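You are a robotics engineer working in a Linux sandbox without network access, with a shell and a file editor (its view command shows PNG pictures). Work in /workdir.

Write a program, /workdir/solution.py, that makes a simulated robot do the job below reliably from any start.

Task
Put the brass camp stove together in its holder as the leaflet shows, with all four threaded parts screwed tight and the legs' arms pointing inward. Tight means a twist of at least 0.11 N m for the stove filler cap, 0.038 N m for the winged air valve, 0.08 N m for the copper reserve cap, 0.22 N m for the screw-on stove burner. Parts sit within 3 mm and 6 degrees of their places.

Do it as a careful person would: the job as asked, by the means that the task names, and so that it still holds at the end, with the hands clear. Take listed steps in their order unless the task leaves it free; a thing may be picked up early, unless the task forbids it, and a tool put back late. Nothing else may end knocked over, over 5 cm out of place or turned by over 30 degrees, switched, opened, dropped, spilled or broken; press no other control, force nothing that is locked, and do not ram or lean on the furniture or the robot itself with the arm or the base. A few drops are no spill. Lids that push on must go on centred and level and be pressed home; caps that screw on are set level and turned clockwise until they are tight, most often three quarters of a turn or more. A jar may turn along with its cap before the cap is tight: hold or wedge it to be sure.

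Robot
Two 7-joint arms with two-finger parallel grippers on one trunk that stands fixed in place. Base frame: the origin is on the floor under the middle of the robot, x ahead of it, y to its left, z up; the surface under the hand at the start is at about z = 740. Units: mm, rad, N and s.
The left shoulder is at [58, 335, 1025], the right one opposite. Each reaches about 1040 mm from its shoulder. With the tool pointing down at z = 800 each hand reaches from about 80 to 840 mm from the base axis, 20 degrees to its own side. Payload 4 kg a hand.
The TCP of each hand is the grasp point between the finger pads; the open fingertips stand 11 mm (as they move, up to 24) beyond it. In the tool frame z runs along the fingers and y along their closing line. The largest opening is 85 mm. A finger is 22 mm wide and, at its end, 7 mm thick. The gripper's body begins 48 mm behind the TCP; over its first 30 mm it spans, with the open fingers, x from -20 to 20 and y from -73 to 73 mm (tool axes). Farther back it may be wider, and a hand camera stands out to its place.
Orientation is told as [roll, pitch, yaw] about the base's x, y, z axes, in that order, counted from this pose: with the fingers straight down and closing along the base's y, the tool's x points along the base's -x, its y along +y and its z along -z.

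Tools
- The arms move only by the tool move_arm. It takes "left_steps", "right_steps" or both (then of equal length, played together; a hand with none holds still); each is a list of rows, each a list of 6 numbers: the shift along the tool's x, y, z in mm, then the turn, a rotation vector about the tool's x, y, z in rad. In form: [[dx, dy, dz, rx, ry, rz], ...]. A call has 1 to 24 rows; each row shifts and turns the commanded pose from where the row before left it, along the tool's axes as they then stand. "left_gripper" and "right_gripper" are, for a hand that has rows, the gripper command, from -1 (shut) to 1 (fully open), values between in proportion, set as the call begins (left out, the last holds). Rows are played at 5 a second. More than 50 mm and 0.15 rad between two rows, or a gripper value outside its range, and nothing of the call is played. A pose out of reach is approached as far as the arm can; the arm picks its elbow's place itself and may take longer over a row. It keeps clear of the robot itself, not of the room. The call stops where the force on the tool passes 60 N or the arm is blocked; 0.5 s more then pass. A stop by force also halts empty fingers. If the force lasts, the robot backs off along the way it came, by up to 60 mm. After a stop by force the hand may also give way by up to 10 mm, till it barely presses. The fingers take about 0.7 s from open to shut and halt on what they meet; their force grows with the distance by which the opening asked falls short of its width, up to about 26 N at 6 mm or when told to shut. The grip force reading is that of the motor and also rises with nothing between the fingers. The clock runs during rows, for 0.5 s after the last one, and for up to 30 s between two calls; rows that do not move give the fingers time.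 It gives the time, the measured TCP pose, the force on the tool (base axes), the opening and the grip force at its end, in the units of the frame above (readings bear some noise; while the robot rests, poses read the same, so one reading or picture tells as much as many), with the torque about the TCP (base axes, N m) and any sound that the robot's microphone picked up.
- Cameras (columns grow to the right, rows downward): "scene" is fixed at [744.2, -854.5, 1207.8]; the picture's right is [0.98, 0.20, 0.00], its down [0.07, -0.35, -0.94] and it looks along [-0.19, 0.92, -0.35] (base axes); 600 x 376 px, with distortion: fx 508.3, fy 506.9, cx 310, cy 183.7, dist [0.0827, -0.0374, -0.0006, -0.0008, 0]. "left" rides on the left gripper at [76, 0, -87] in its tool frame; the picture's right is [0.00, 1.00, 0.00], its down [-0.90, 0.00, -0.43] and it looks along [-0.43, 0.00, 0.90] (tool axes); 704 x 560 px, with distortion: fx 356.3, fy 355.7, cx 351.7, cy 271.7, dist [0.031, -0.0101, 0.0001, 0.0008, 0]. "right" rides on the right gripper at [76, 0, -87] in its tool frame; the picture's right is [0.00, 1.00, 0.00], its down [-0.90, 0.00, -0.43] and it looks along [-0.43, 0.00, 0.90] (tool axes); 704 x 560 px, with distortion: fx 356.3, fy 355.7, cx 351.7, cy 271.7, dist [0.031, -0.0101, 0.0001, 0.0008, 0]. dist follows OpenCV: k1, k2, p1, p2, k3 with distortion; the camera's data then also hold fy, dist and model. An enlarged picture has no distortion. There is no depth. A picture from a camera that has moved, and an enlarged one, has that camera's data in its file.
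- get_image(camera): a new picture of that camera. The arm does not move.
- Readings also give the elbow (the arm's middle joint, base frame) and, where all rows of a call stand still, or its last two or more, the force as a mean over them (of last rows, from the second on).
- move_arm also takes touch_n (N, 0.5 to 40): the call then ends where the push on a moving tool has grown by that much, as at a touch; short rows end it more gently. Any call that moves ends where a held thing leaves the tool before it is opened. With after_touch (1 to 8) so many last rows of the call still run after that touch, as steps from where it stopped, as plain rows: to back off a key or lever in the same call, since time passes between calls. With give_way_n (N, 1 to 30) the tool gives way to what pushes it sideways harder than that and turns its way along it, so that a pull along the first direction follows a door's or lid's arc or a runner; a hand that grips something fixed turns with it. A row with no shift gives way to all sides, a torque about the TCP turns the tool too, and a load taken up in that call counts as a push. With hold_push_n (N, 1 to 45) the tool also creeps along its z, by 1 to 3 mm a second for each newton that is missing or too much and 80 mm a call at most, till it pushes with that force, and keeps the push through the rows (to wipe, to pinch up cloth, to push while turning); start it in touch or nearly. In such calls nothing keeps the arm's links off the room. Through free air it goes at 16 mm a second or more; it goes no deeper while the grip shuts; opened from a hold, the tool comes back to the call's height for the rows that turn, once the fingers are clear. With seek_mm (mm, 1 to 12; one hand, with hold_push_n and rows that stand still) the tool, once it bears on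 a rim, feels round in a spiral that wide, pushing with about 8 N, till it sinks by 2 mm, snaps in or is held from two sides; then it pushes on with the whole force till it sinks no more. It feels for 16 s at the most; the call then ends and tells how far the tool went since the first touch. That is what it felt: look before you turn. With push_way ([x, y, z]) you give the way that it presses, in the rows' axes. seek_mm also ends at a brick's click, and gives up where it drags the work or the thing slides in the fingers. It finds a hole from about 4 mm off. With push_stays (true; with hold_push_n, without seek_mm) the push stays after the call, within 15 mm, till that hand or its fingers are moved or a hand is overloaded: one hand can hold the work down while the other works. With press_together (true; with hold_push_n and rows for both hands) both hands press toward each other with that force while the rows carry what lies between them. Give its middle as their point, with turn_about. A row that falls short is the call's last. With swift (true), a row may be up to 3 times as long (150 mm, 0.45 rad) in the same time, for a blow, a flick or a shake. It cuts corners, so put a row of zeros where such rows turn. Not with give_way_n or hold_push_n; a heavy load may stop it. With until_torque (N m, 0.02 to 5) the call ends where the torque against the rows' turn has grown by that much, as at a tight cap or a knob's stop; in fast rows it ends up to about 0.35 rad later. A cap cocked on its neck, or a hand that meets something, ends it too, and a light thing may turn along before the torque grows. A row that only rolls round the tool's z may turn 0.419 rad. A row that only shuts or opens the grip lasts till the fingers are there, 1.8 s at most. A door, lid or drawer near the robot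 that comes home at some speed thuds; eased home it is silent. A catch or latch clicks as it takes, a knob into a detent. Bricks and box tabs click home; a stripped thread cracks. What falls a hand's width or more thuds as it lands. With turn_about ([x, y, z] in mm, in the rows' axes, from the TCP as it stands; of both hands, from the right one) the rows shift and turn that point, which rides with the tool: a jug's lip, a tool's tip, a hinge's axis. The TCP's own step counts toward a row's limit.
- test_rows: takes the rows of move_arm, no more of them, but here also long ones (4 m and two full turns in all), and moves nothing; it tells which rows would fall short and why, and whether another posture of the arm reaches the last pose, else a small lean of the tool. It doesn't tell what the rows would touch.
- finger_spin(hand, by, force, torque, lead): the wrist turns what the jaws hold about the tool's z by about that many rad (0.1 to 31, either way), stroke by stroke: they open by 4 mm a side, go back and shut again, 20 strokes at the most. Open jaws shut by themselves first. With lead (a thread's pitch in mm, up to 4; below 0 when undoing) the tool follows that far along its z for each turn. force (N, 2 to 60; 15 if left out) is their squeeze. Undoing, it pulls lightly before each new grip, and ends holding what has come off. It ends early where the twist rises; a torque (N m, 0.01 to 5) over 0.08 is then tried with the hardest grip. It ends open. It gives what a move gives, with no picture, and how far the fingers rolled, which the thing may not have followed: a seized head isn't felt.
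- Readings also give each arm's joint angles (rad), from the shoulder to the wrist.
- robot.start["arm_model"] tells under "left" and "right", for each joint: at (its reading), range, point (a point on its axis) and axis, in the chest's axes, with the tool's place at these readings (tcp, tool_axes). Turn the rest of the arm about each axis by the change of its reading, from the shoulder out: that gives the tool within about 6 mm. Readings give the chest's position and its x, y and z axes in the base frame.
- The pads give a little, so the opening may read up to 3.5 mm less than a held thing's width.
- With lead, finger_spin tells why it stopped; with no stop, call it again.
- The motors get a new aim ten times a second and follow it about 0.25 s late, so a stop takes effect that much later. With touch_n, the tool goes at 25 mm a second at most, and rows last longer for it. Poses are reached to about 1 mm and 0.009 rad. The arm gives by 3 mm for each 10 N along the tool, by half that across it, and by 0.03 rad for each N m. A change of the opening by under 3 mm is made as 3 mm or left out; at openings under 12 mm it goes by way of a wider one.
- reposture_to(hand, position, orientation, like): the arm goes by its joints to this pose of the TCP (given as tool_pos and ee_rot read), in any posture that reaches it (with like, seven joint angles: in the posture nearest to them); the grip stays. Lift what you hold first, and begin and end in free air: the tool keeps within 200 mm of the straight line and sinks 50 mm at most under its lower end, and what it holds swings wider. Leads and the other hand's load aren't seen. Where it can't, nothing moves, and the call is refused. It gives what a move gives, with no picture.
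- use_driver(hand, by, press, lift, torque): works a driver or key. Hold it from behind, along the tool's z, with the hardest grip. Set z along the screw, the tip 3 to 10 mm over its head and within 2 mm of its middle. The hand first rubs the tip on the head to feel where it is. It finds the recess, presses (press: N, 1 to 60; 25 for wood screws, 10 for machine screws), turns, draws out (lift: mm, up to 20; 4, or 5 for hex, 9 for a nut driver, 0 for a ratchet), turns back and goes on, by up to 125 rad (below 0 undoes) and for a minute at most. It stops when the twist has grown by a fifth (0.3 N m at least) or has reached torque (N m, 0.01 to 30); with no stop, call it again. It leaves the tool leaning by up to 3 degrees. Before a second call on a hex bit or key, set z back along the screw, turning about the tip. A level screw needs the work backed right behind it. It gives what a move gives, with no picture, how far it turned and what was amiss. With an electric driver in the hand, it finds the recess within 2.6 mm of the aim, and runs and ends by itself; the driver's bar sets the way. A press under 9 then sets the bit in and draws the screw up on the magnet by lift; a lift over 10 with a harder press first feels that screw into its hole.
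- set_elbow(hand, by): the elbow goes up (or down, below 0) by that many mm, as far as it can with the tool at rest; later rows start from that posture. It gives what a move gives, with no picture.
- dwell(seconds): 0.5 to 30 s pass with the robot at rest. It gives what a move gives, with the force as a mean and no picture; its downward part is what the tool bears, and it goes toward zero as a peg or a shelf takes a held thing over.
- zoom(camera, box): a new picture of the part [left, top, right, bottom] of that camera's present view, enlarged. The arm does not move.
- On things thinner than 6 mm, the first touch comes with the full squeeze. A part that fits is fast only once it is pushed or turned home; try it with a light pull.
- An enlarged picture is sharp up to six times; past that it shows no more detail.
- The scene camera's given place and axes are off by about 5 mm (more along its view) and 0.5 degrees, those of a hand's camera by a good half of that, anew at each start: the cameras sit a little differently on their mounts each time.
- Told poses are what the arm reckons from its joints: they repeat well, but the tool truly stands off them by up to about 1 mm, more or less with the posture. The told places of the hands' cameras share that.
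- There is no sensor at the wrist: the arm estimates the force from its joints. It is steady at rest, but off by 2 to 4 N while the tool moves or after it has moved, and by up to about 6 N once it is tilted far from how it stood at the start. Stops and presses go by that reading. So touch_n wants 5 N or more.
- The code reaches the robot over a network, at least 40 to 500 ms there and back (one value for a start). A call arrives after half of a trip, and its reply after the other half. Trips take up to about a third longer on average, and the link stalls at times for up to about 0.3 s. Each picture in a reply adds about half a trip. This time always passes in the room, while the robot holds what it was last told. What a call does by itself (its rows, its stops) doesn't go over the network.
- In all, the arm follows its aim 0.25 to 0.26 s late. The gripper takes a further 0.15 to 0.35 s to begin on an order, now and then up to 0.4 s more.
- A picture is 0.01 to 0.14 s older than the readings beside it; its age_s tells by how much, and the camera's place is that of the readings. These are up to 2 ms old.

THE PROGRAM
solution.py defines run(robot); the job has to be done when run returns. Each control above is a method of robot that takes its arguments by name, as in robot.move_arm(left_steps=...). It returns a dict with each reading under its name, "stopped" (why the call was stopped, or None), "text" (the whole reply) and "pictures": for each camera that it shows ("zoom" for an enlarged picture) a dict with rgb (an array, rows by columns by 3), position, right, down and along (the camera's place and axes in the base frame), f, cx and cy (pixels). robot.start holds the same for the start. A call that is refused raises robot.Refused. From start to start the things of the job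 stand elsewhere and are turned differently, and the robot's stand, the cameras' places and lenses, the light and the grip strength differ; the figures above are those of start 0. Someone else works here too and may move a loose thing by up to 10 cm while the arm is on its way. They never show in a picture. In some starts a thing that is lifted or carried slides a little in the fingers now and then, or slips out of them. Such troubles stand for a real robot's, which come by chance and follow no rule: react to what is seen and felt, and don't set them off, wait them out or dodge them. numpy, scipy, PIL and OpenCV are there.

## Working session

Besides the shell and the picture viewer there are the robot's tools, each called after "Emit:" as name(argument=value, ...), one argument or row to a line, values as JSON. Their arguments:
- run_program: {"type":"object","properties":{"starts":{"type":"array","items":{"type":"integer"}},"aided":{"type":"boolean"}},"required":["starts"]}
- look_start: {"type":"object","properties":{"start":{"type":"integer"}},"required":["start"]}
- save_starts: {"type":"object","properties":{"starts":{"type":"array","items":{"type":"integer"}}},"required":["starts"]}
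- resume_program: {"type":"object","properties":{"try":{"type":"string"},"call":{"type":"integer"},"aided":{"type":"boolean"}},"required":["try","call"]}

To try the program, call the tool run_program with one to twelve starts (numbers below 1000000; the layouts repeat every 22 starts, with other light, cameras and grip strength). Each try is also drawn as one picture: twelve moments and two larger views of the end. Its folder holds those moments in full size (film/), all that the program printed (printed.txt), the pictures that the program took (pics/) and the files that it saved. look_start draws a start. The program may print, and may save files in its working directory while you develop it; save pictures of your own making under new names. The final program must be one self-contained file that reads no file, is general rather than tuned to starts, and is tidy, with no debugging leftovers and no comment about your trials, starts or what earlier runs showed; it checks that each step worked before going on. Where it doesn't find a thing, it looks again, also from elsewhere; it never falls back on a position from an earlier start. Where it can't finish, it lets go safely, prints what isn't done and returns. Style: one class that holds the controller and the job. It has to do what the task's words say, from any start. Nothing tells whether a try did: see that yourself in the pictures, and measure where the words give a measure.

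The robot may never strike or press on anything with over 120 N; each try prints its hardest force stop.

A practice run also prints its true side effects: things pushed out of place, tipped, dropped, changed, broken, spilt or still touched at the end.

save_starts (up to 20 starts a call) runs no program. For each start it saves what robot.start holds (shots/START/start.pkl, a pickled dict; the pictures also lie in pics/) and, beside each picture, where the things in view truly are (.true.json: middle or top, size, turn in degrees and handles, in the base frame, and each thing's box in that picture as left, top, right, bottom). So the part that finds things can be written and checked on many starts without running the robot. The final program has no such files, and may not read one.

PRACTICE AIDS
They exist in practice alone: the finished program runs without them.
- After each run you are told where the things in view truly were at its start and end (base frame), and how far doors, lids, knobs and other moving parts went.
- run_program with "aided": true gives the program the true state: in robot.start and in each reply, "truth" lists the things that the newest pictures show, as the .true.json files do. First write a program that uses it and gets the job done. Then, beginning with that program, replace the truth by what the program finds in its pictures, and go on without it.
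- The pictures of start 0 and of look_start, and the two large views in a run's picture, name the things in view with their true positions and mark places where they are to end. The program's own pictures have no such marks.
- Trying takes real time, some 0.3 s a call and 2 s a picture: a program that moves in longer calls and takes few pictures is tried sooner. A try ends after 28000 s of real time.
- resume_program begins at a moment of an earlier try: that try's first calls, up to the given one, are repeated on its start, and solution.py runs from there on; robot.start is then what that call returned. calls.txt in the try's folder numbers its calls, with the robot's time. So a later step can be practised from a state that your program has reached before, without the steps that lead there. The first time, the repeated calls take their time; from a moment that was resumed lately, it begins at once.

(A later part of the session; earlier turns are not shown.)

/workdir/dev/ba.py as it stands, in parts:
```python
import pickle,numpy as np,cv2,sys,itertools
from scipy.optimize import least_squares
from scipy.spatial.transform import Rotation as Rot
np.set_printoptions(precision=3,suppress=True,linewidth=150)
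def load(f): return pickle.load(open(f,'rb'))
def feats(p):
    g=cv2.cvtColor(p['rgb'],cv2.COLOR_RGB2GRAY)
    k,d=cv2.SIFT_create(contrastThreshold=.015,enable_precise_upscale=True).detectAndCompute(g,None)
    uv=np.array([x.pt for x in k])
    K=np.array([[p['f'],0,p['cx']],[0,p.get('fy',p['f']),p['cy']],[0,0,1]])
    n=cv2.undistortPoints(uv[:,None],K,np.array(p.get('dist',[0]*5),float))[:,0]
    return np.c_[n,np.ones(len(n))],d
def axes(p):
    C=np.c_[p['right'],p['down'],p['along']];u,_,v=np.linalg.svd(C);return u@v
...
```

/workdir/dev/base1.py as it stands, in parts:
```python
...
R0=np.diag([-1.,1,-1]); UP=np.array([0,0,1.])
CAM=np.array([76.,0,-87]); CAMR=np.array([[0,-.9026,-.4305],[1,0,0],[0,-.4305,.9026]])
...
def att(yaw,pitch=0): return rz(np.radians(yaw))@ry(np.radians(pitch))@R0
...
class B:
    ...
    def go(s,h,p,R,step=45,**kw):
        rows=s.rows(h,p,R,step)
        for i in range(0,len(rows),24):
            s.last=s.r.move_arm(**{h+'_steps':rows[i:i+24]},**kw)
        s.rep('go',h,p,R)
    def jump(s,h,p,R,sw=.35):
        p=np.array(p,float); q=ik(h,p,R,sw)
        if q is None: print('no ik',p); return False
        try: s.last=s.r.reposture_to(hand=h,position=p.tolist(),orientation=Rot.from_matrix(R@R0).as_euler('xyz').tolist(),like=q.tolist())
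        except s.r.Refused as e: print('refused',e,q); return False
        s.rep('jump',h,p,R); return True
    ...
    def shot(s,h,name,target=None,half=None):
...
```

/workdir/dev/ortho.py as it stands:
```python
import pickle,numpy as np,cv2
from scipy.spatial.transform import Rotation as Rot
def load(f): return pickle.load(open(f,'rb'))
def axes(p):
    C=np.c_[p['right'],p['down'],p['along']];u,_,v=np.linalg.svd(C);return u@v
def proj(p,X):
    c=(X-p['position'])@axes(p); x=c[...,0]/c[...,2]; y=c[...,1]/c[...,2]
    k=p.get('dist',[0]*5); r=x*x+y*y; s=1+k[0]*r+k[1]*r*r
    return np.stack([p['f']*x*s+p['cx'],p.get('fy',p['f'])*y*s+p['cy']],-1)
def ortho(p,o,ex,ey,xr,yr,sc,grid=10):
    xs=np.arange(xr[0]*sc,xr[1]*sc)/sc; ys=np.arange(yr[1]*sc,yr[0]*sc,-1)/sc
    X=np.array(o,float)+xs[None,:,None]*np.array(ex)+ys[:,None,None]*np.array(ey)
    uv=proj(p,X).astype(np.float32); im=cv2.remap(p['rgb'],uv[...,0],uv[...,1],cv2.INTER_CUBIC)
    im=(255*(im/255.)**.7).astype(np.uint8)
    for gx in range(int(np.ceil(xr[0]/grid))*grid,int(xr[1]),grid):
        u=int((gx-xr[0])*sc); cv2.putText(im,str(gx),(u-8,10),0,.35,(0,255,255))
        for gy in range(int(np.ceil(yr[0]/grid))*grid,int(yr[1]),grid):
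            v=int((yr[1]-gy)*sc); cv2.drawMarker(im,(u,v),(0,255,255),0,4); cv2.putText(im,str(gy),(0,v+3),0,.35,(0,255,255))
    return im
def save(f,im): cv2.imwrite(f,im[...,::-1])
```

View /tmp/a.png

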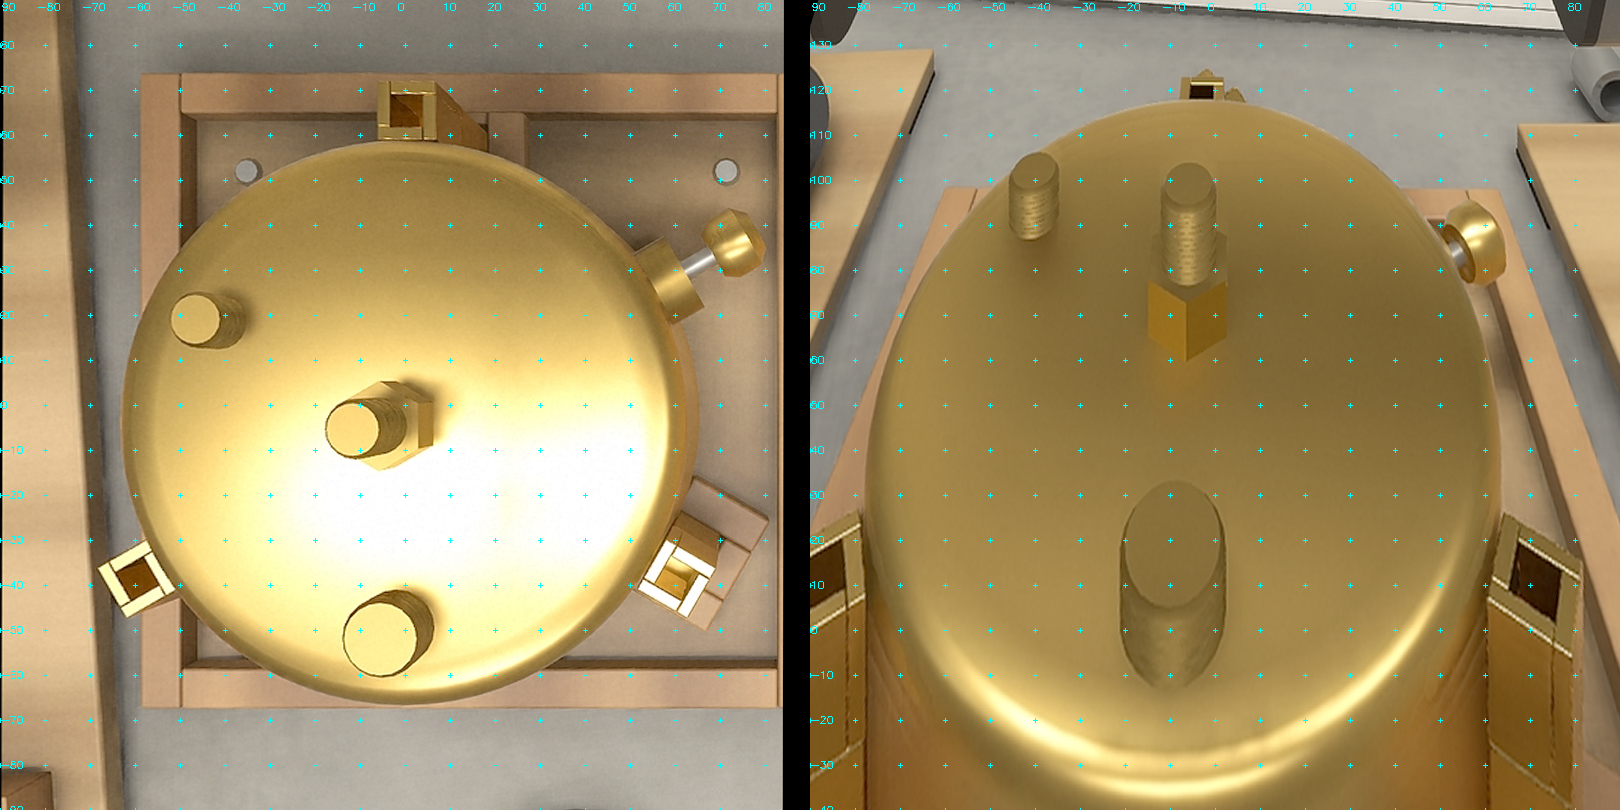

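```bash
cd /workdir; mkdir -p src; cat > src/10_geometry.py <<'EOF'


# ---------------------------------------------------------------- poses (4 x 4 matrices, mm)

def unit(v):
    v = np.asarray(v, float)
    return v / np.maximum(np.linalg.norm(v, axis=-1, keepdims=True), 1e-9)


def frame(at=(0, 0, 0), axes=None):
    pose = np.eye(4)
    pose[:3, 3] = at
    if axes is not None:
        pose[:3, :3] = axes
    return pose


def turned(axis, degrees):
    return frame(axes=Rotation.from_rotvec(np.multiply(axis, np.radians(degrees))).as_matrix())


def shifted(pose, by):
    return frame(by) @ pose


def apply(pose, points):
    return np.asarray(points, float) @ pose[:3, :3].T + pose[:3, 3]


def angle(a, b):
    return float(np.degrees(np.arccos(np.clip(unit(a) @ unit(b), -1, 1))))


def heading(v):
    return float(np.degrees(np.arctan2(v[1], v[0])))


def turn_between(a, b):
    """Rotation vector, in the axes of pose a, that turns it into pose b."""
    return Rotation.from_matrix(a[:3, :3].T @ b[:3, :3]).as_rotvec()


def gap_between(a, b):
    return float(np.linalg.norm(a[:3, 3] - b[:3, 3]))


# ---------------------------------------------------------------- shapes made of tubes and prisms

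def tube(radius, z0, z1, bore=0.0, at=(0, 0), soft=(0, 0), pose=np.eye(4)):
    """Round solid along z; soft holds the fillets of its lower and upper rim."""
    return Record(pose=pose @ frame((*at, 0)), radius=radius, bore=bore, z=(z0, z1), soft=soft, corners=None)


def prism(corners, z0, z1, soft=0.0, pose=np.eye(4)):
    """Convex polygon, its corners anticlockwise, drawn out along z."""
    corners = np.array(corners, float)
    middle = corners.mean(0)
    corners = corners - middle
    run = np.roll(corners, -1, 0) - corners
    walls = unit(np.c_[run[:, 1], -run[:, 0]])
    return Record(pose=pose @ frame((*middle, 0)), radius=np.linalg.norm(corners, axis=1).max(), bore=0.0,
                  z=(z0, z1), soft=(soft, soft), corners=corners, walls=walls, reach=(walls * corners).sum(1))


def box(x, y, z, soft=0.0, pose=np.eye(4)):
    (x0, x1), (y0, y1) = sorted(x), sorted(y)
    return prism([(x0, y0), (x1, y0), (x1, y1), (x0, y1)], *z, soft, pose)


def hexagon(flats, z0, z1, first=0.0):
    at = np.radians(first + 60 * np.arange(6))
    return prism(np.c_[np.cos(at), np.sin(at)] * flats / np.sqrt(3), z0, z1)


def placed(solids, pose):
    return [Record(**{**vars(s), "pose": pose @ s.pose}) for s in solids]


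def distance(solids, points):
    """Distance from each point to the nearest solid, below zero inside one."""
    least = np.full(points.shape[:-1], 1e3)
    for s in solids:
        p = (points - s.pose[:3, 3]) @ s.pose[:3, :3]
        if s.corners is None:
            r = np.hypot(p[..., 0], p[..., 1])
            side = np.maximum(r - s.radius, s.bore - r) if s.bore else r - s.radius
        else:
            side = (p[..., :2] @ s.walls.T - s.reach).max(-1)
        end = np.maximum(s.z[0] - p[..., 2], p[..., 2] - s.z[1])
        least = np.minimum(least, np.where((side > 0) & (end > 0), np.hypot(side, end), np.maximum(side, end)))
    return least


def ray_span(s, p, d, radius):
    """Where the rays p + t d enter and leave the endless column over a solid's outline."""
    if s.corners is None:
        a = (d[:, :2] ** 2).sum(1) + 1e-12
        b = (p[:, :2] * d[:, :2]).sum(1) / a
        root = b * b - ((p[:, :2] ** 2).sum(1) - radius ** 2) / a
        half = np.sqrt(np.maximum(root, 0))
        return np.where(root > 0, -b - half, 1e9), np.where(root > 0, -b + half, 1e9)
    rate = d[:, :2] @ s.walls.T + 1e-12
    t = (s.reach - p[:, :2] @ s.walls.T) / rate
    return np.where(rate < 0, t, -1e9).max(1), np.where(rate > 0, t, 1e9).min(1)


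def hidden(solids, points, eye):
    """Tells for each point whether a solid lies between it and the eye."""
    out = np.zeros(len(points), bool)
    length = np.linalg.norm(eye - points, axis=1)
    rays = (eye - points) / length[:, None]
    for s in solids:
        p, d = (points - s.pose[:3, 3]) @ s.pose[:3, :3], rays @ s.pose[:3, :3]
        t0, t1 = ((z - p[:, 2]) / (d[:, 2] + 1e-12) for z in s.z)
        enter, leave = ray_span(s, p, d, s.radius)
        enter = np.maximum(np.maximum(enter, np.minimum(t0, t1)), 0)
        leave = np.minimum(np.minimum(leave, np.maximum(t0, t1)), length)
        hit = leave > enter
        if s.bore:
            into, out_of = ray_span(s, p, d, s.bore)
            hit &= (enter < into) | (leave > out_of)
        out |= hit
    return out


def solid_edges(s, spacing):
    """Rows of point, normals of the two faces and fillet along the edges of one solid."""
    rows = []
    ends = list(zip(s.z, (-Z, Z), s.soft))
    if s.corners is None:
        for radius, way in ((s.radius, 1), (s.bore, -1)):
            if radius:
                at = np.linspace(0, 2 * np.pi, max(10, int(2 * np.pi * radius / spacing)), endpoint=False)
                for out in np.c_[np.cos(at), np.sin(at), 0 * at]:
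                    rows += [(*(out * radius + z * Z), *(out * way), *up, soft * (way > 0)) for z, up, soft in ends]
    else:
        def spread(a, b):
            count = max(2, int(np.linalg.norm(np.subtract(b, a)) / spacing))
            return np.linspace(a, b, 2 * count + 1)[1::2]
        for i, (corner, wall) in enumerate(zip(s.corners, s.walls)):
            rows += [(*corner, z[0], *wall, 0, *s.walls[i - 1], 0, s.soft[0]) for z in spread(s.z[:1], s.z[1:])]
            for p in spread(corner, s.corners[(i + 1) % len(s.corners)]):
                rows += [(*p, z, *wall, 0, *up, soft) for z, up, soft in ends]
    rows = np.array(rows)
    axes = s.pose[:3, :3].T
    return np.c_[apply(s.pose, rows[:, :3]), rows[:, 3:6] @ axes, rows[:, 6:9] @ axes, rows[:, 9]]


def shape(solids, spacing=2.0, plain=()):
    """A thing's solids with the edges that a camera can see; plain solids give no edges."""
    every = [*solids, *plain]
    edges = np.vstack([solid_edges(s, spacing) for s in solids])
    p, a, b = edges[:, :3], edges[:, 3:6], edges[:, 6:9]
    free = np.minimum(distance(every, p + .3 * a - .1 * b), distance(every, p + .3 * b - .1 * a)) > 0
    flanks = [(*apply(s.pose, z * Z), *s.pose[:3, 2], s.radius) for s in solids if s.corners is None
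              for z in np.arange(s.z[0] + s.soft[0] + .6, s.z[1] - s.soft[1] - .3, spacing * .7)]
    return Record(solids=every, edges=edges[free], flanks=np.reshape(flanks, (-1, 7)), points=p)


def outline(thing, pose, eye):
    """Points on the edges that show from the eye, and the direction across each edge."""
    eye = (eye - pose[:3, 3]) @ pose[:3, :3]
    p, a, b, soft = np.split(thing.edges, [3, 6, 9], axis=1)
    sight = unit(eye - p)
    front_a, front_b = (a * sight).sum(1), (b * sight).sum(1)
    across = unit(np.cross(np.cross(a, b), sight))
    across *= np.sign((across * (a + b)).sum(1, keepdims=True) + 1e-9)
    border = front_a * front_b < 0
    keep = border | ((np.minimum(front_a, front_b) > .08) & (soft[:, 0] < .6))
    clear = p + .25 * (a + b)
    p = np.where(border[:, None], p + soft * (across - a - b), p)
    clear = np.where(border[:, None], clear - soft * (a + b) * .1, clear)
    found = [(p[keep], across[keep], clear[keep])]
    centre, axis, radius = np.split(thing.flanks, [3, 6], axis=1)
    away = eye - centre - ((eye - centre) * axis).sum(1, keepdims=True) * axis
    share = radius / np.maximum(np.linalg.norm(away, axis=1, keepdims=True), 1e-6)
    keep = (share[:, 0] < .8) & (np.abs((unit(eye - centre) * axis).sum(1)) < .985)
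    for side in (1, -1):
        out = unit(away) * share + side * np.cross(axis, unit(away)) * np.sqrt(np.maximum(1 - share ** 2, 0))
        found.append(((centre + radius * out)[keep], out[keep], (centre + (radius + .25) * out)[keep]))
    p, across, clear = (np.vstack(column) for column in zip(*found))
    seen = ~hidden(thing.solids, clear, eye)
    return apply(pose, p[seen]), across[seen] @ pose[:3, :3].T
EOF
cat > src/00_head.py <<'EOF'
"""Puts the brass camp stove together in the order of its leaflet."""

import itertools
from types import SimpleNamespace as Record

import cv2
import numpy as np
from scipy import ndimage
from scipy.spatial.transform import Rotation

X, Y, Z = np.eye(3)
EOF
cat > dev/vis0.py <<'EOF'
import pickle,sys
exec(open('/workdir/src/00_head.py').read()); exec(open('/workdir/src/10_geometry.py').read())
np.set_printoptions(precision=2,suppress=True,linewidth=160)
def load(f): return pickle.load(open(f,'rb'))
def make_view(p,mount=np.eye(4)):
    u,_,v=np.linalg.svd(np.c_[p['right'],p['down'],p['along']])
    pyr=[cv2.GaussianBlur(np.log(p['rgb'].astype(np.float32)+20),(0,0),.6)]
    for _ in range(4): pyr.append(cv2.pyrDown(pyr[-1]))
    return Record(pose=frame(p['position'],u@v)@mount,f=np.array([p['f'],p.get('fy',p['f'])]),c=np.array([p['cx'],p['cy']]),k=p.get('dist',(0,0))[:2],rgb=p['rgb'],pyr=pyr,size=np.array(p['rgb'].shape[1::-1]))
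def project(view,pts):
    c=(pts-view.pose[:3,3])@view.pose[:3,:3]; n=c[...,:2]/np.maximum(c[...,2:],1); r=np.minimum((n*n).sum(-1,keepdims=True),2)
    return n*(1+view.k[0]*r+view.k[1]*r*r)*view.f+view.c
def edge_hits(view,P,M,step,half=7):
    eye=view.pose[:3,3]; T=np.cross(unit(eye-P),M)
    px=np.median((P-eye)@view.pose[:3,2])/view.f[0]; step=max(step,.7*px)
    level=int(np.clip(np.log2(step/px)+.3,0,4))
    k=np.arange(-half-3,half+4)
    uv=project(view,P); du=project(view,P+M*step)-uv; dv=project(view,P+T*step)-uv
    g=((uv[:,None,None]+k[:,None,None]*du[:,None,None]+np.arange(-2,3)[:,None]*dv[:,None,None])/2**level).astype(np.float32).reshape(len(P),-1,2)
    val=cv2.remap(view.pyr[level],g,None,cv2.INTER_LINEAR,borderMode=cv2.BORDER_REPLICATE).reshape(len(P),len(k),5,3).mean(2)
    s=np.linalg.norm(val[:,2:]-val[:,:-2],axis=-1)
    a,b,c=s[:,1:-3],s[:,2:-2],s[:,3:-1]
    peak=(b>=a)&(b>c); rise=np.maximum(b-np.maximum(np.minimum(s[:,:-4],s[:,4:]),0),0)
    off=(k[3:-3]+np.clip(.5*(a-c)/np.minimum(a-2*b+c,-1e-6),-.5,.5))*step
    return off,peak*rise**2/(rise**2+.06**2),step
def inside(view,P):
    uv=project(view,P); return ((uv>4)&(uv<view.size-5)).all(1)
def draw(view,P,col=(0,255,255),im=None,sc=1):
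    if im is None: im=cv2.resize((255*(view.rgb/255.)**.7).astype(np.uint8),None,fx=sc,fy=sc,interpolation=cv2.INTER_CUBIC)
    for u,v in project(view,P): cv2.circle(im,(int(((u+.5)*sc-.5)*16),int(((v+.5)*sc-.5)*16)),12,col,-1,cv2.LINE_AA,4)
    return im
def save(f,im): cv2.imwrite(f,im[...,::-1])
def expo(x): return frame(x[:3],Rotation.from_rotvec(x[3:6]).as_matrix())
def fit_dims(build,dims,free,groups,steps=(1.2,.8,.8,.5,.5,.3,.3,.2,.2,.15),view_sig=(1.5,.006),pose_sig=(5,5,5,.1,.1,.1),dim_sig=3,verbose=True):
    """groups: list of Record(pose, views, block). Fits named dims, each pose, and each view's own offset."""
    dims=dict(dims); nv=sum(len(g.views) for g in groups); n=len(free)+6*len(groups)+6*nv
    tot=np.zeros(n)
    sig=np.r_[[dim_sig]*len(free),np.concatenate([getattr(g,'sig',pose_sig) for g in groups]),np.tile(np.repeat(view_sig,3),nv)]
    for step in steps:
        th=build(dims); alt=[build({**dims,k:dims[k]+.02}) for k in free]
        J=[];OFF=[];W=[];S=[];iv=0
        for ig,g in enumerate(groups):
            for v in g.views:
                eye=v.pose[:3,3]; P,M=outline(th,g.pose,eye); ok=inside(v,P)&~hidden(getattr(v,'block',[]),P,eye); P,M=P[ok],M[ok]
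                if len(P)>3:
                    j=np.zeros((len(P),n))
                    for i,a in enumerate(alt):
                        Q,_=outline(a,g.pose,eye)
                        from scipy.spatial import cKDTree
                        d,ix=cKDTree(Q).query(P); j[:,i]=np.where(d<.06,((Q[ix]-P)*M).sum(1)/.02,0)
                    o=len(free)+6*ig; j[:,o:o+3]=M; j[:,o+3:o+6]=np.cross(P-g.pose[:3,3],M)
                    o=len(free)+6*len(groups)+6*iv; j[:,o:o+3]=-M; j[:,o+3:o+6]=-np.cross(P-eye,M)
                    off,w,st=edge_hits(v,P,M,step); J.append(j);OFF.append(off);W.append(w);S.append(np.full(len(P),st))
                iv+=1
        J,OFF,W,S=np.vstack(J),np.vstack(OFF),np.vstack(W),np.concatenate(S); x=np.zeros(n)
        for sg in (2.5,2,1.5,1.5,1.2,1.2):
            a=W*np.exp(-.5*((OFF-(J@x)[:,None])/(sg*S[:,None]))**2); t=a.sum(1); y=(a*OFF).sum(1)/(t+1e-9); w=t/(t+.15)/S**2/4
            x=np.linalg.solve(J.T@(J*w[:,None])+np.diag(sig**-2.),J.T@(w*y)-tot/sig**2)
        tot+=x; iv=0
        for i,k in enumerate(free): dims[k]+=x[i]
        for ig,g in enumerate(groups):
            o=len(free)+6*ig; g.pose=frame(g.pose[:3,3]+x[o:o+3],Rotation.from_rotvec(x[o+3:o+6]).as_matrix()@g.pose[:3,:3])
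            for v in g.views:
                o=len(free)+6*len(groups)+6*iv; v.pose=frame(v.pose[:3,3]+x[o:o+3],Rotation.from_rotvec(x[o+3:o+6]).as_matrix()@v.pose[:3,:3]); iv+=1
    if verbose: print({k:round(float(dims[k]),2) for k in free},'hit',round(float(np.mean(t>.3)),2),'res',round(float(np.median(abs(y-J@x)[t>.3])),3))
    return dims
EOF
cat dev/base1.py - > solution.py <<'EOF'
def run(robot):
    b=B(robot)
    T={t['name']:np.array(t['centre']) for t in robot.start['truth']}
    body=np.array([605,20,805.])
    b.jump('left',(330,560,1100),R0)
    def low(h,name,tg,az,el,dist,halfs):
        R=att(az+180,90-el+25.5-12)
        a=np.array([np.cos(np.radians(az))*np.cos(np.radians(el)),np.sin(np.radians(az))*np.cos(np.radians(el)),-np.sin(np.radians(el))])
        R=att(az+180,min(90-el+25.5,88))
        p=np.array(tg)-a*dist-R@CAM
        print(name,p)
        if b.jump(h,p+(0,0,120),R):
            b.go(h,p,R); b.last=robot.dwell(seconds=.5)
            for i,(t,hf) in enumerate(halfs): b.shot(h,f'{name}{i}',t,hf)
            b.go(h,p+(0,0,120),R)
    hb=[(body,75),(body+(0,0,18),42)]
    low('right','lowa',body,70,16,300,hb+[(T['spirit cup'],30)])
    low('right','lowb',body,110,16,300,hb+[(T['copper reserve cap'],30),(T['stove windshield'],60),((402,77,820),80)])
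    low('right','lowc',body,45,22,280,hb)
    low('right','lowd',T['stove filler cap'],60,28,240,[(T['stove filler cap'],40),(T['spirit cup'],40)])
    b.jump('right',(330,-560,1100),R0)
    low('left','lowe',np.array([402,77,830]),-131+90,15,300,[((402,77,820),80),((402,77,875),45)])
    low('left','lowf',np.array([402,77,830]),-131,22,300,[((402,77,820),80),((402,77,875),50),(T['stove windshield'],50)])
EOF
```

```text
(no output)
```

Emit:
run_program(
  starts=[0],
  aided=true,
)

```text
start 0: the program ran to its end; ended at 73 s after 22 calls; force stops 0; side effects: camp stove leaflet is still touched; picture: runs/007_start0/film.png
truly, at the start (base frame, mm): spirit cup middle [523.0, -96.0, 746.0], turned -8.0 degrees; inner flame cap middle [821.0, 16.0, 750.0], turned -40.0 degrees; black outer flame cap middle [906.0, -68.0, 755.0], turned -75.0 degrees; stove windshield middle [414.0, 151.0, 787.0], turned -41.0 degrees; stove leg middle [364.0, 110.0, 820.0], turned -131.0 degrees; stove leg middle [402.0, 77.0, 820.0], turned -131.0 degrees; stove leg middle [439.0, 44.0, 820.0], turned -131.0 degrees; iron pot ring middle [526.0, 218.0, 768.0], turned -41.0 degrees; stove filler cap middle [513.0, -177.0, 751.0], turned -140.0 degrees; winged air valve middle [703.0, 121.0, 746.0], turned -3.0 degrees; copper reserve cap middle [831.0, -43.0, 761.0], turned 127.0 degrees; screw-on stove burner middle [587.0, -255.0, 758.0], turned -78.0 degrees; stove frame board middle [467.0, 150.0, 756.0], turned -41.0 degrees; brass stove body middle [610.0, 22.0, 796.0], turned -45.0 degrees; stove leaflet middle [794.0, 253.0, 873.0], turned -50.0 degrees; stove burner board middle [731.0, -118.0, 751.0], turned -45.0 degrees
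truly, at the end (base frame, mm): spirit cup middle [523.0, -96.0, 746.0], turned -8.0 degrees; inner flame cap middle [821.0, 16.0, 750.0], turned -40.0 degrees; black outer flame cap middle [906.0, -68.0, 755.0], turned -75.0 degrees; stove windshield middle [414.0, 151.0, 787.0], turned -41.0 degrees; stove leg middle [364.0, 110.0, 820.0], turned -131.0 degrees; stove leg middle [402.0, 77.0, 820.0], turned -131.0 degrees; stove leg middle [439.0, 44.0, 820.0], turned -131.0 degrees; iron pot ring middle [526.0, 218.0, 768.0], turned -41.0 degrees; stove filler cap middle [513.0, -177.0, 751.0], turned -140.0 degrees; winged air valve middle [703.0, 121.0, 746.0], turned -3.0 degrees; copper reserve cap middle [831.0, -43.0, 761.0], turned 127.0 degrees; screw-on stove burner middle [587.0, -255.0, 758.0], turned -78.0 degrees; stove frame board middle [467.0, 150.0, 756.0], turned -41.0 degrees; brass stove body middle [610.0, 22.0, 796.0], turned -45.0 degrees; stove leaflet middle [792.0, 247.0, 873.0], turned -49.0 degrees
truly, parts that move: door lever turns from 0 (shut) to 40 (open) degrees: -0 at the start, -0 to -0 on the way, -0 at the end
jump l t 15.5 [ 330.  560. 1100.] err [-0.1  0.1  0.1] [-0.2 -0.   0.2] sw 0.32 q [-1.61  0.24 -1.14  1.55  0.22  1.49 -2.67] 
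lowa [ 535.2  -171.78  808.7 ]
jump r t 21.1 [ 535. -172.  929.] err [ 0.1 -0.2 -0.5] [-0.   0.  -0.2] sw 0.38 q [-0.64  1.07 -0.41  2.01 -1.44  1.2   3.  ] 
go r t 22.6 [ 535. -172.  809.] err [-0.3 -0.   0.5] [0.1 0.  0.2] sw 0.78 q [-0.83  1.49 -0.66  1.86 -1.18  0.86  3.05] 
go r t 26.5 [ 535. -172.  929.] err [-0.3 -0.4 -0.2] [ 0.1 -0.1  0. ] sw 0.76 q [-0.87  1.23 -0.78  2.   -1.26  0.84  2.91] 
lowb [ 674.8  -171.78  808.7 ]
no ik [ 674.8  -171.78  928.7 ]
lowc [ 481.03 -103.97  830.9 ]
no ik [ 481.03 -103.97  950.9 ]
lowd [ 448.85 -288.12  783.95]
jump r t 44.5 [ 449. -288.  904.] err [ 0.7 -0.2  0.2] [0.1 0.1 0. ] sw 0.2 q [-0.92  1.08 -0.19  2.21 -1.29  1.33 -3.05] 
go r t 45.9 [ 449. -288.  784.] err [-1.   0.3  0. ] [0.  0.2 0. ] sw 0.2 q [-0.9   1.41 -0.15  2.03 -1.28  1.29 -2.9 ] 
go r t 49.2 [ 449. -288.  904.] err [ 0.4  0.2 -0.2] [-0.1 -0.4  0.1] sw 0.2 q [-0.92  1.08 -0.19  2.21 -1.29  1.32 -3.06] 
jump r t 54.5 [ 330. -560. 1100.] err [ 0.1 -0.2  0.2] [-0.   0.1  0.1] sw 0.33 q [-1.61  0.25 -1.14  1.55  0.23  1.49 -2.68] 
lowe [246.92 211.81 828.66]
no ik [246.92 211.81 948.66]
lowf [529.18 223.31 863.39]
jump l t 68.5 [529. 223. 983.] err [-0.4 -0.1  1.4] [-0.1  0.1 -0.2] sw 1.18 q [-0.46  1.51 -1.16  0.73 -0.2   2.05  1.84] stopped (left hand): the arm was blocked (forearm on something outside); the commanded pose is now the measured one
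go l t 69.4 [529. 223. 863.] err [ -0.6  -0.1 120.3] [-0.1 -0.1  0.1] sw 1.18 q [-0.46  1.5  -1.16  0.73 -0.2   2.05  1.84] stopped in row 2 (left hand): the arm was blocked (forearm on something outside); the commanded pose is now the measured one
go l t 72.8 [529. 223. 983.] err [0.  0.1 0.6] [-0.  -0.   0.1] sw 1.18 q [-0.46  1.51 -1.16  0.73 -0.2   2.05  1.84]
```

```bash
cd /workdir; cat > /tmp/o.py <<'EOF'
import sys; sys.path.insert(0,'/workdir/dev')
from ortho import *
def side(f,o,xr,yr,sc,grid=10):
    p=load(f); d=np.array(o,float)-p['position']; d[2]=0; d/=np.linalg.norm(d)
    return ortho(p,o,np.cross(d,(0,0,1)),(0,0,1),xr,yr,sc,grid)
a=side('runs/007_start0/lowa0.pkl',(603,20,749),(-90,90),(-25,110),5)
b=side('runs/007_start0/lowd0.pkl',(513,-177,740),(-20,20),(-10,35),15,5)
save('/tmp/a.png',np.hstack([a,b]))
EOF
python3 /tmp/o.py
```

```text
(no output)
```

View /tmp/a.png

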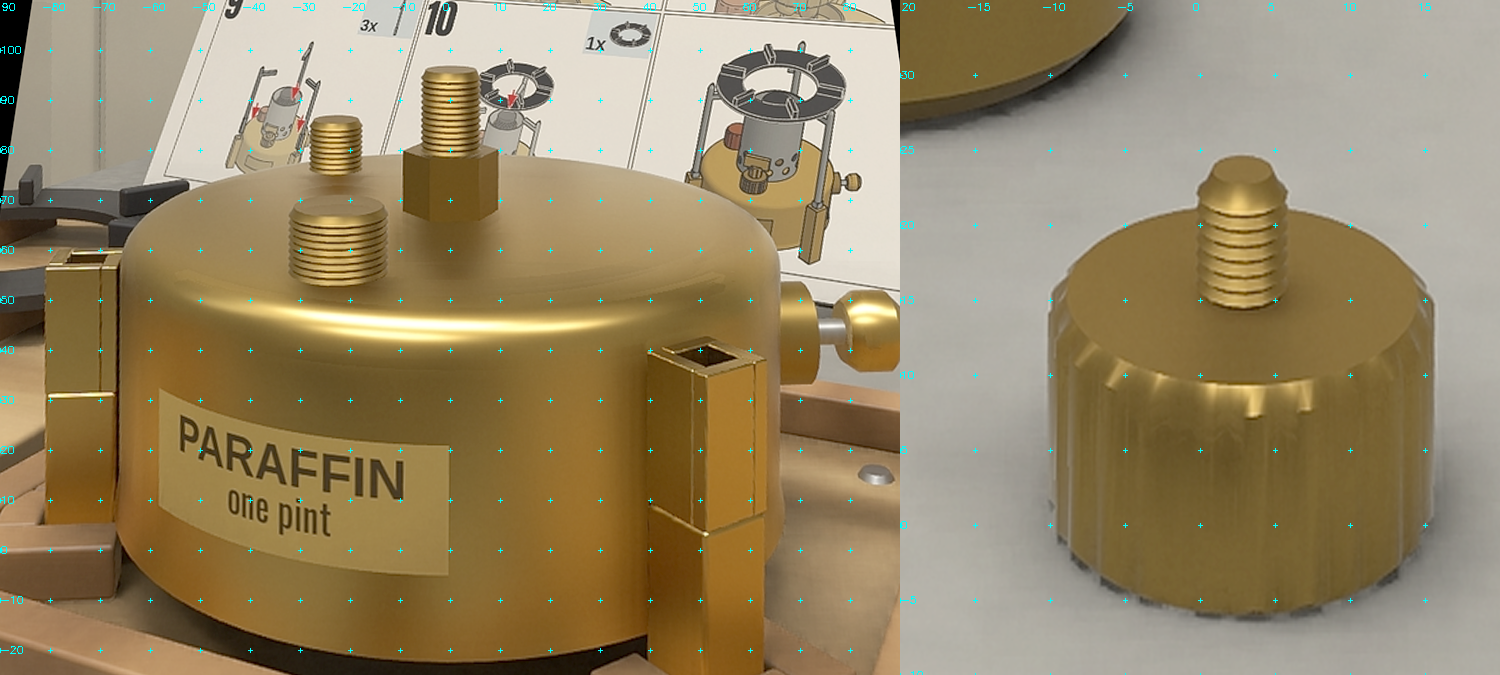

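```bash
cd /workdir; cat > /tmp/fb.py <<'EOF'
exec(open('/workdir/dev/vis0.py').read())
def body(d):
    S=[tube(d['R'],d['z0'],d['top'],soft=(2,d['f'])),hexagon(d['hex'],d['top'],d['hz'],30),
       tube(d['rr'],d['hz'],d['rz'],soft=(0,1.2)),tube(d['fr'],d['top'],d['fz'],at=(d['fx'],d['fy']),soft=(0,1.2)),tube(d['cr'],d['top'],d['cz'],at=(d['cx'],d['cy']),soft=(0,1.2))]
    for a in (90,210,330):
        P=turned(Z,a)@frame((d['sr'],0,0)); o,i,z=d['so'],d['si'],d['sz']
        S+=[box((-o,o),(i,o),(0,z),pose=P),box((-o,o),(-o,-i),(0,z),pose=P),box((i,o),(-i,i),(0,z),pose=P),box((-o,-i),(-i,i),(0,z),pose=P)]
    return shape(S,1.5)
d=dict(R=65,z0=6,top=65,f=7,hex=17,hz=78,rr=6,rz=94,fr=8.5,fz=77,fx=0,fy=-46,cr=5.5,cz=77,cx=-40,cy=23,sr=72,so=7,si=4,sz=52)
fs=[f'runs/006_start0/{h}{i}z.pkl' for h in('left','right') for i in range(9)]+['runs/007_start0/lowa0.pkl','runs/007_start0/lowa1.pkl']+[f'runs/005_start0/body_{k}.pkl' for k in('top','a','b','top_z','a_z','b_z')]
g=Record(pose=frame((602,21,749))@turned(Z,-45),views=[make_view(load(f)) for f in fs],sig=(5,5,.01,.001,.001,.1))
fit_dims(body,d,[],[g],steps=(1.6,1.6,1.2,.8),view_sig=(2,.005))
d=fit_dims(body,d,list(d),[g],steps=(.8,.8,.6,.5,.4,.3,.3,.25,.2,.2,.2),view_sig=(2,.005))
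print(g.pose[:3,3],heading(g.pose[:3,0]))
for f,v in zip(fs,g.views):
    m=np.linalg.inv(make_view(load(f)).pose)@v.pose
    print(f[-12:],m[:3,3],Rotation.from_matrix(m[:3,:3]).as_rotvec()*1000)
th=body(d)
save('/tmp/a.png',np.hstack([draw(g.views[i],outline(th,g.pose,g.views[i].pose[:3,3])[0])[:540] for i in (3,18)]))
EOF
time python3 /tmp/fb.py
```

```text
{} hit 0.93 res 0.266
{'R': 66.13, 'z0': 3.29, 'top': 65.0, 'f': 7.0, 'hex': 16.91, 'hz': 72.81, 'rr': 6.07, 'rz': 89.05, 'fr': 8.62, 'fz': 71.54, 'fx': -0.01, 'fy': -46.15, 'cr': 6.06, 'cz': 71.63, 'cx': -39.94, 'cy': 23.06, 'sr': 72.79, 'so': 6.65, 'si': 3.95, 'sz': 52.48} hit 0.89 res 0.058
[601.65  22.07 749.  ] -45.14920842913026
0/left0z.pkl [-0.43 -0.8  -1.71] [-6.16 -1.08  2.53]
0/left1z.pkl [-0.64 -1.71 -2.39] [-6.74  1.75  2.29]
0/left2z.pkl [-1.11 -2.44 -3.69] [-2.31  1.23  2.72]
0/left3z.pkl [-2.13 -0.56 -1.75] [-0.88  0.83  2.88]
0/left4z.pkl [-3.52 -0.9  -1.64] [-6.38  1.62  2.58]
0/left5z.pkl [-3.33 -0.66 -1.69] [-5.98 -0.14  3.99]
0/left6z.pkl [-3.4  -1.59 -2.12] [-5.91  1.87  2.16]
0/left7z.pkl [-2.37 -1.69 -2.04] [-5.35  1.5   3.43]
0/left8z.pkl [-0.88 -2.92 -2.96] [-7.79  0.74  3.7 ]
/right0z.pkl [-1.15 -1.78  1.48] [-6.5   2.36  0.09]
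/right1z.pkl [-2.82 -0.91  1.74] [-4.75  3.73  0.36]
/right2z.pkl [-1.79 -3.58 -0.15] [-3.73  4.21 -0.34]
/right3z.pkl [-0.3  -2.67 -0.46] [ 0.5   0.55 -0.28]
/right4z.pkl [-2.   -5.09 -0.15] [-7.73  4.13  0.97]
/right5z.pkl [-3.54 -3.89  0.69] [-6.18  4.32 -0.19]
/right6z.pkl [-4.47 -3.13  0.62] [-5.65  3.04 -0.49]
/right7z.pkl [-4.68 -1.53  1.05] [-4.5   2.81  1.  ]
/right8z.pkl [-4.48 -1.63  1.46] [-5.91  3.8   0.03]
t0/lowa0.pkl [-5.91 10.38 -2.07] [ 7.49 13.34  2.32]
t0/lowa1.pkl [-3.74  6.1  -0.47] [-3.5   6.82 -3.44]
body_top.pkl [-3.   -0.99  0.97] [-4.51  5.29  1.34]
0/body_a.pkl [-2.65 -1.31  1.5 ] [ 0.31  2.23 -0.87]
0/body_b.pkl [-2.66 -1.99 -0.88] [ 2.65 -1.25  0.01]
dy_top_z.pkl [-1.56  1.08 -1.6 ] [ 3.43 -1.55  0.18]
body_a_z.pkl [-1.77 -1.01  0.18] [ 2.4  -2.15 -1.25]
body_b_z.pkl [-3.17 -2.   -1.03] [ 3.09 -0.09 -1.83]
real	0m23.045s
user	0m25.435s
sys	0m0.358s
```

View /tmp/a.png

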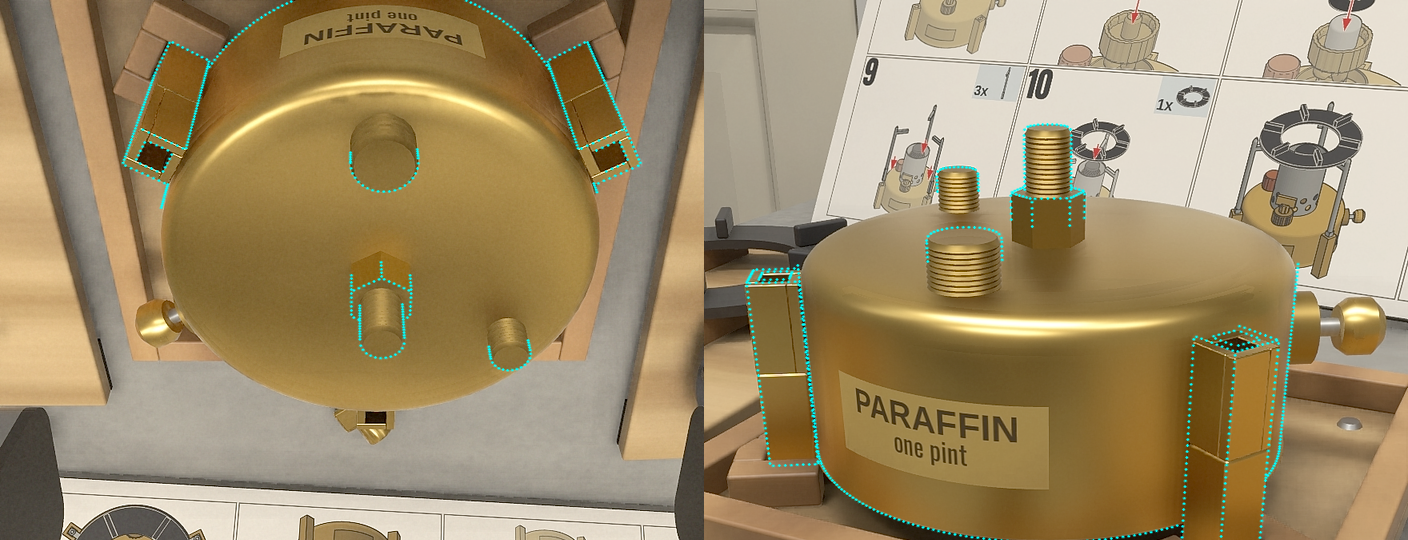

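```bash
cd /workdir; python3 - <<'EOF'
s=open('src/10_geometry.py').read()
s=s.replace("    clear = np.where(border[:, None], clear - soft * (a + b) * .1, clear)\n","")
open('src/10_geometry.py','w').write(s)
s=open('/tmp/fb.py').read()
s=s.replace("d=dict(R=65,z0=6,top=65,f=7,hex=17,hz=78,rr=6,rz=94,fr=8.5,fz=77,fx=0,fy=-46,cr=5.5,cz=77,cx=-40,cy=23,sr=72,so=7,si=4,sz=52)","d=dict(R=66,z0=8,top=66,f=7,hex=17,hz=78,rr=6,rz=94,fr=8.5,fz=76.5,fx=0,fy=-46,cr=6,cz=76.5,cx=-40,cy=23,sr=72.7,so=6.6,si=4,sz=57.5)")
s=s.replace("frame((602,21,749))","frame((602,22,749))").replace("list(d),[g]","[k for k in d if k!='rz'],[g]")
s+='''
from scipy.optimize import least_squares
told=[make_view(load(f)).pose for f in fs]; cam=[np.linalg.inv(g.pose)@v.pose for v in g.views]
def res(x,ix):
    B=frame(x[6:9])@turned(Z,x[9]); out=[]
    for i in ix:
        E=told[i]@expo(x[:6]*[1,1,1,.001,.001,.001])@np.linalg.inv(cam[i]); 
        out+=[apply(E,(0,0,70))-apply(B,(0,0,70)),turn_between(B,E)*200]
    return np.concatenate(out)
for ix in (range(9),range(9,18)):
    r=least_squares(res,np.r_[np.zeros(6),602,22,749,-45],args=(ix,)); print(r.x); print(r.fun.reshape(-1,6).round(1).tolist())
'''
s=s.replace("    print(f[-12:]","    if 0: print(f[-12:]")
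open('/tmp/fb.py','w').write(s)
EOF
time python3 /tmp/fb.py
```

```text
{} hit 0.96 res 0.246
{'R': 66.43, 'z0': 7.25, 'top': 65.2, 'f': 8.97, 'hex': 17.1, 'hz': 77.58, 'rr': 6.12, 'fr': 8.71, 'fz': 76.1, 'fx': 0.04, 'fy': -46.57, 'cr': 6.11, 'cz': 76.65, 'cx': -40.39, 'cy': 23.29, 'sr': 73.53, 'so': 6.72, 'si': 3.97, 'sz': 57.02} hit 0.9 res 0.072
[602.23  22.76 749.  ] -45.19737068341161
[ -1.8    0.95 -11.23  -7.09  -0.24   5.42 600.43  21.03 751.32 -45.3 ]
[[0.0, -0.1, 0.4, 0.0, 0.6, 0.2], [-0.0, -0.1, -0.1, -0.2, 0.2, -0.2], [0.2, 0.0, -0.0, 0.4, -0.3, 0.1], [-0.1, -0.0, -0.2, 0.0, -0.1, 0.1], [-0.1, -0.1, 0.5, 0.0, -0.4, -0.2], [-0.1, 0.2, -0.2, -0.1, -0.0, 0.2], [-0.1, 0.0, -0.2, 0.1, -0.0, -0.2], [0.1, -0.1, -0.3, -0.3, -0.1, -0.0], [0.0, 0.2, 0.1, -0.2, -0.0, 0.0]]
[ -3.11  -0.68  -7.04  -6.1    3.61   0.69 600.28  20.57 750.05 -45.18]
[[-0.3, -0.1, 0.3, -0.3, 0.7, 0.2], [-0.0, 0.0, 0.1, -0.4, -0.3, -0.0], [0.0, 0.1, 0.0, 0.1, -0.1, 0.1], [0.0, -0.0, -0.1, 0.1, -0.6, -0.0], [0.1, -0.1, 0.3, -0.2, 0.1, -0.0], [0.1, 0.0, -0.2, -0.4, 0.0, -0.2], [-0.0, -0.0, -0.3, 0.0, -0.1, 0.0], [0.1, 0.2, -0.5, -0.1, 0.5, 0.1], [-0.0, -0.1, 0.3, -0.2, -0.3, -0.1]]
real	0m26.508s
user	0m29.385s
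sys	0m0.391s
```

```bash
cd /workdir; python3 - <<'EOF'
s=open('/tmp/fb.py').read()
s=s.replace("d=dict(R=66,z0=8,top=66,f=7,hex=17,hz=78,rr=6,rz=94,fr=8.5,fz=76.5,fx=0,fy=-46,cr=6,cz=76.5,cx=-40,cy=23,sr=72.7,so=6.6,si=4,sz=57.5)","d=dict(R=64,z0=10,top=66,f=8,hex=16.5,hz=78,rr=6,rz=94,fr=8.5,fz=77,fx=0,fy=-45,cr=6,cz=77,cx=-39,cy=22.5,sr=71,so=6.5,si=3.85,sz=58)")
s=s.replace("if k!='rz']","if k not in('rz','sr')]").replace("frame((602,22,749))","frame((601,21.5,749))").replace("; print(r.fun.reshape(-1,6).round(1).tolist())","; print(abs(r.fun).max())")
open('/tmp/fb.py','w').write(s)
EOF
python3 /tmp/fb.py
cat > /tmp/o.py <<'EOF'
import sys; sys.path.insert(0,'/workdir/dev')
from ortho import *
y=np.radians(-78+90); t=np.radians(72)
ax=np.array([np.cos(np.radians(57)),np.sin(np.radians(57)),0])*0
p=load('runs/005_start0/bur_top.pkl')
a=ortho(p,(587,-255,758),(1,0,0),(0,1,0),(-40,40),(-40,40),7,5)
b=ortho(load('runs/005_start0/val_a.pkl'),(703,121,746),(1,0,0),(0,1,0),(-20,20),(-20,20),14,5)
c=ortho(load('runs/005_start0/leg_a.pkl'),(364,110,751),(.656,.755,0),(0,0,1),(-20,50),(0,140),4,10)
save('/tmp/a.png',np.hstack([a,b,c]))
EOF
python3 /tmp/o.py
```

```text
{} hit 0.96 res 0.18
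{'R': 64.18, 'z0': 9.94, 'top': 66.01, 'f': 8.01, 'hex': 16.5, 'hz': 78.2, 'rr': 5.92, 'fr': 8.41, 'fz': 76.82, 'fx': 0.02, 'fy': -44.97, 'cr': 5.9, 'cz': 77.29, 'cx': -38.99, 'cy': 22.5, 'so': 6.49, 'si': 3.83, 'sz': 58.35} hit 0.89 res 0.067
[600.3   20.76 749.  ] -45.186903937697686
[ -1.96   0.87  -1.54  -7.38   0.58   4.04 600.76  21.04 749.93 -45.2 ]
0.696062897135981
[ -3.13  -0.58   2.42  -6.01   4.07  -0.01 600.6   20.57 748.76 -45.13]
0.9595724932766758
```

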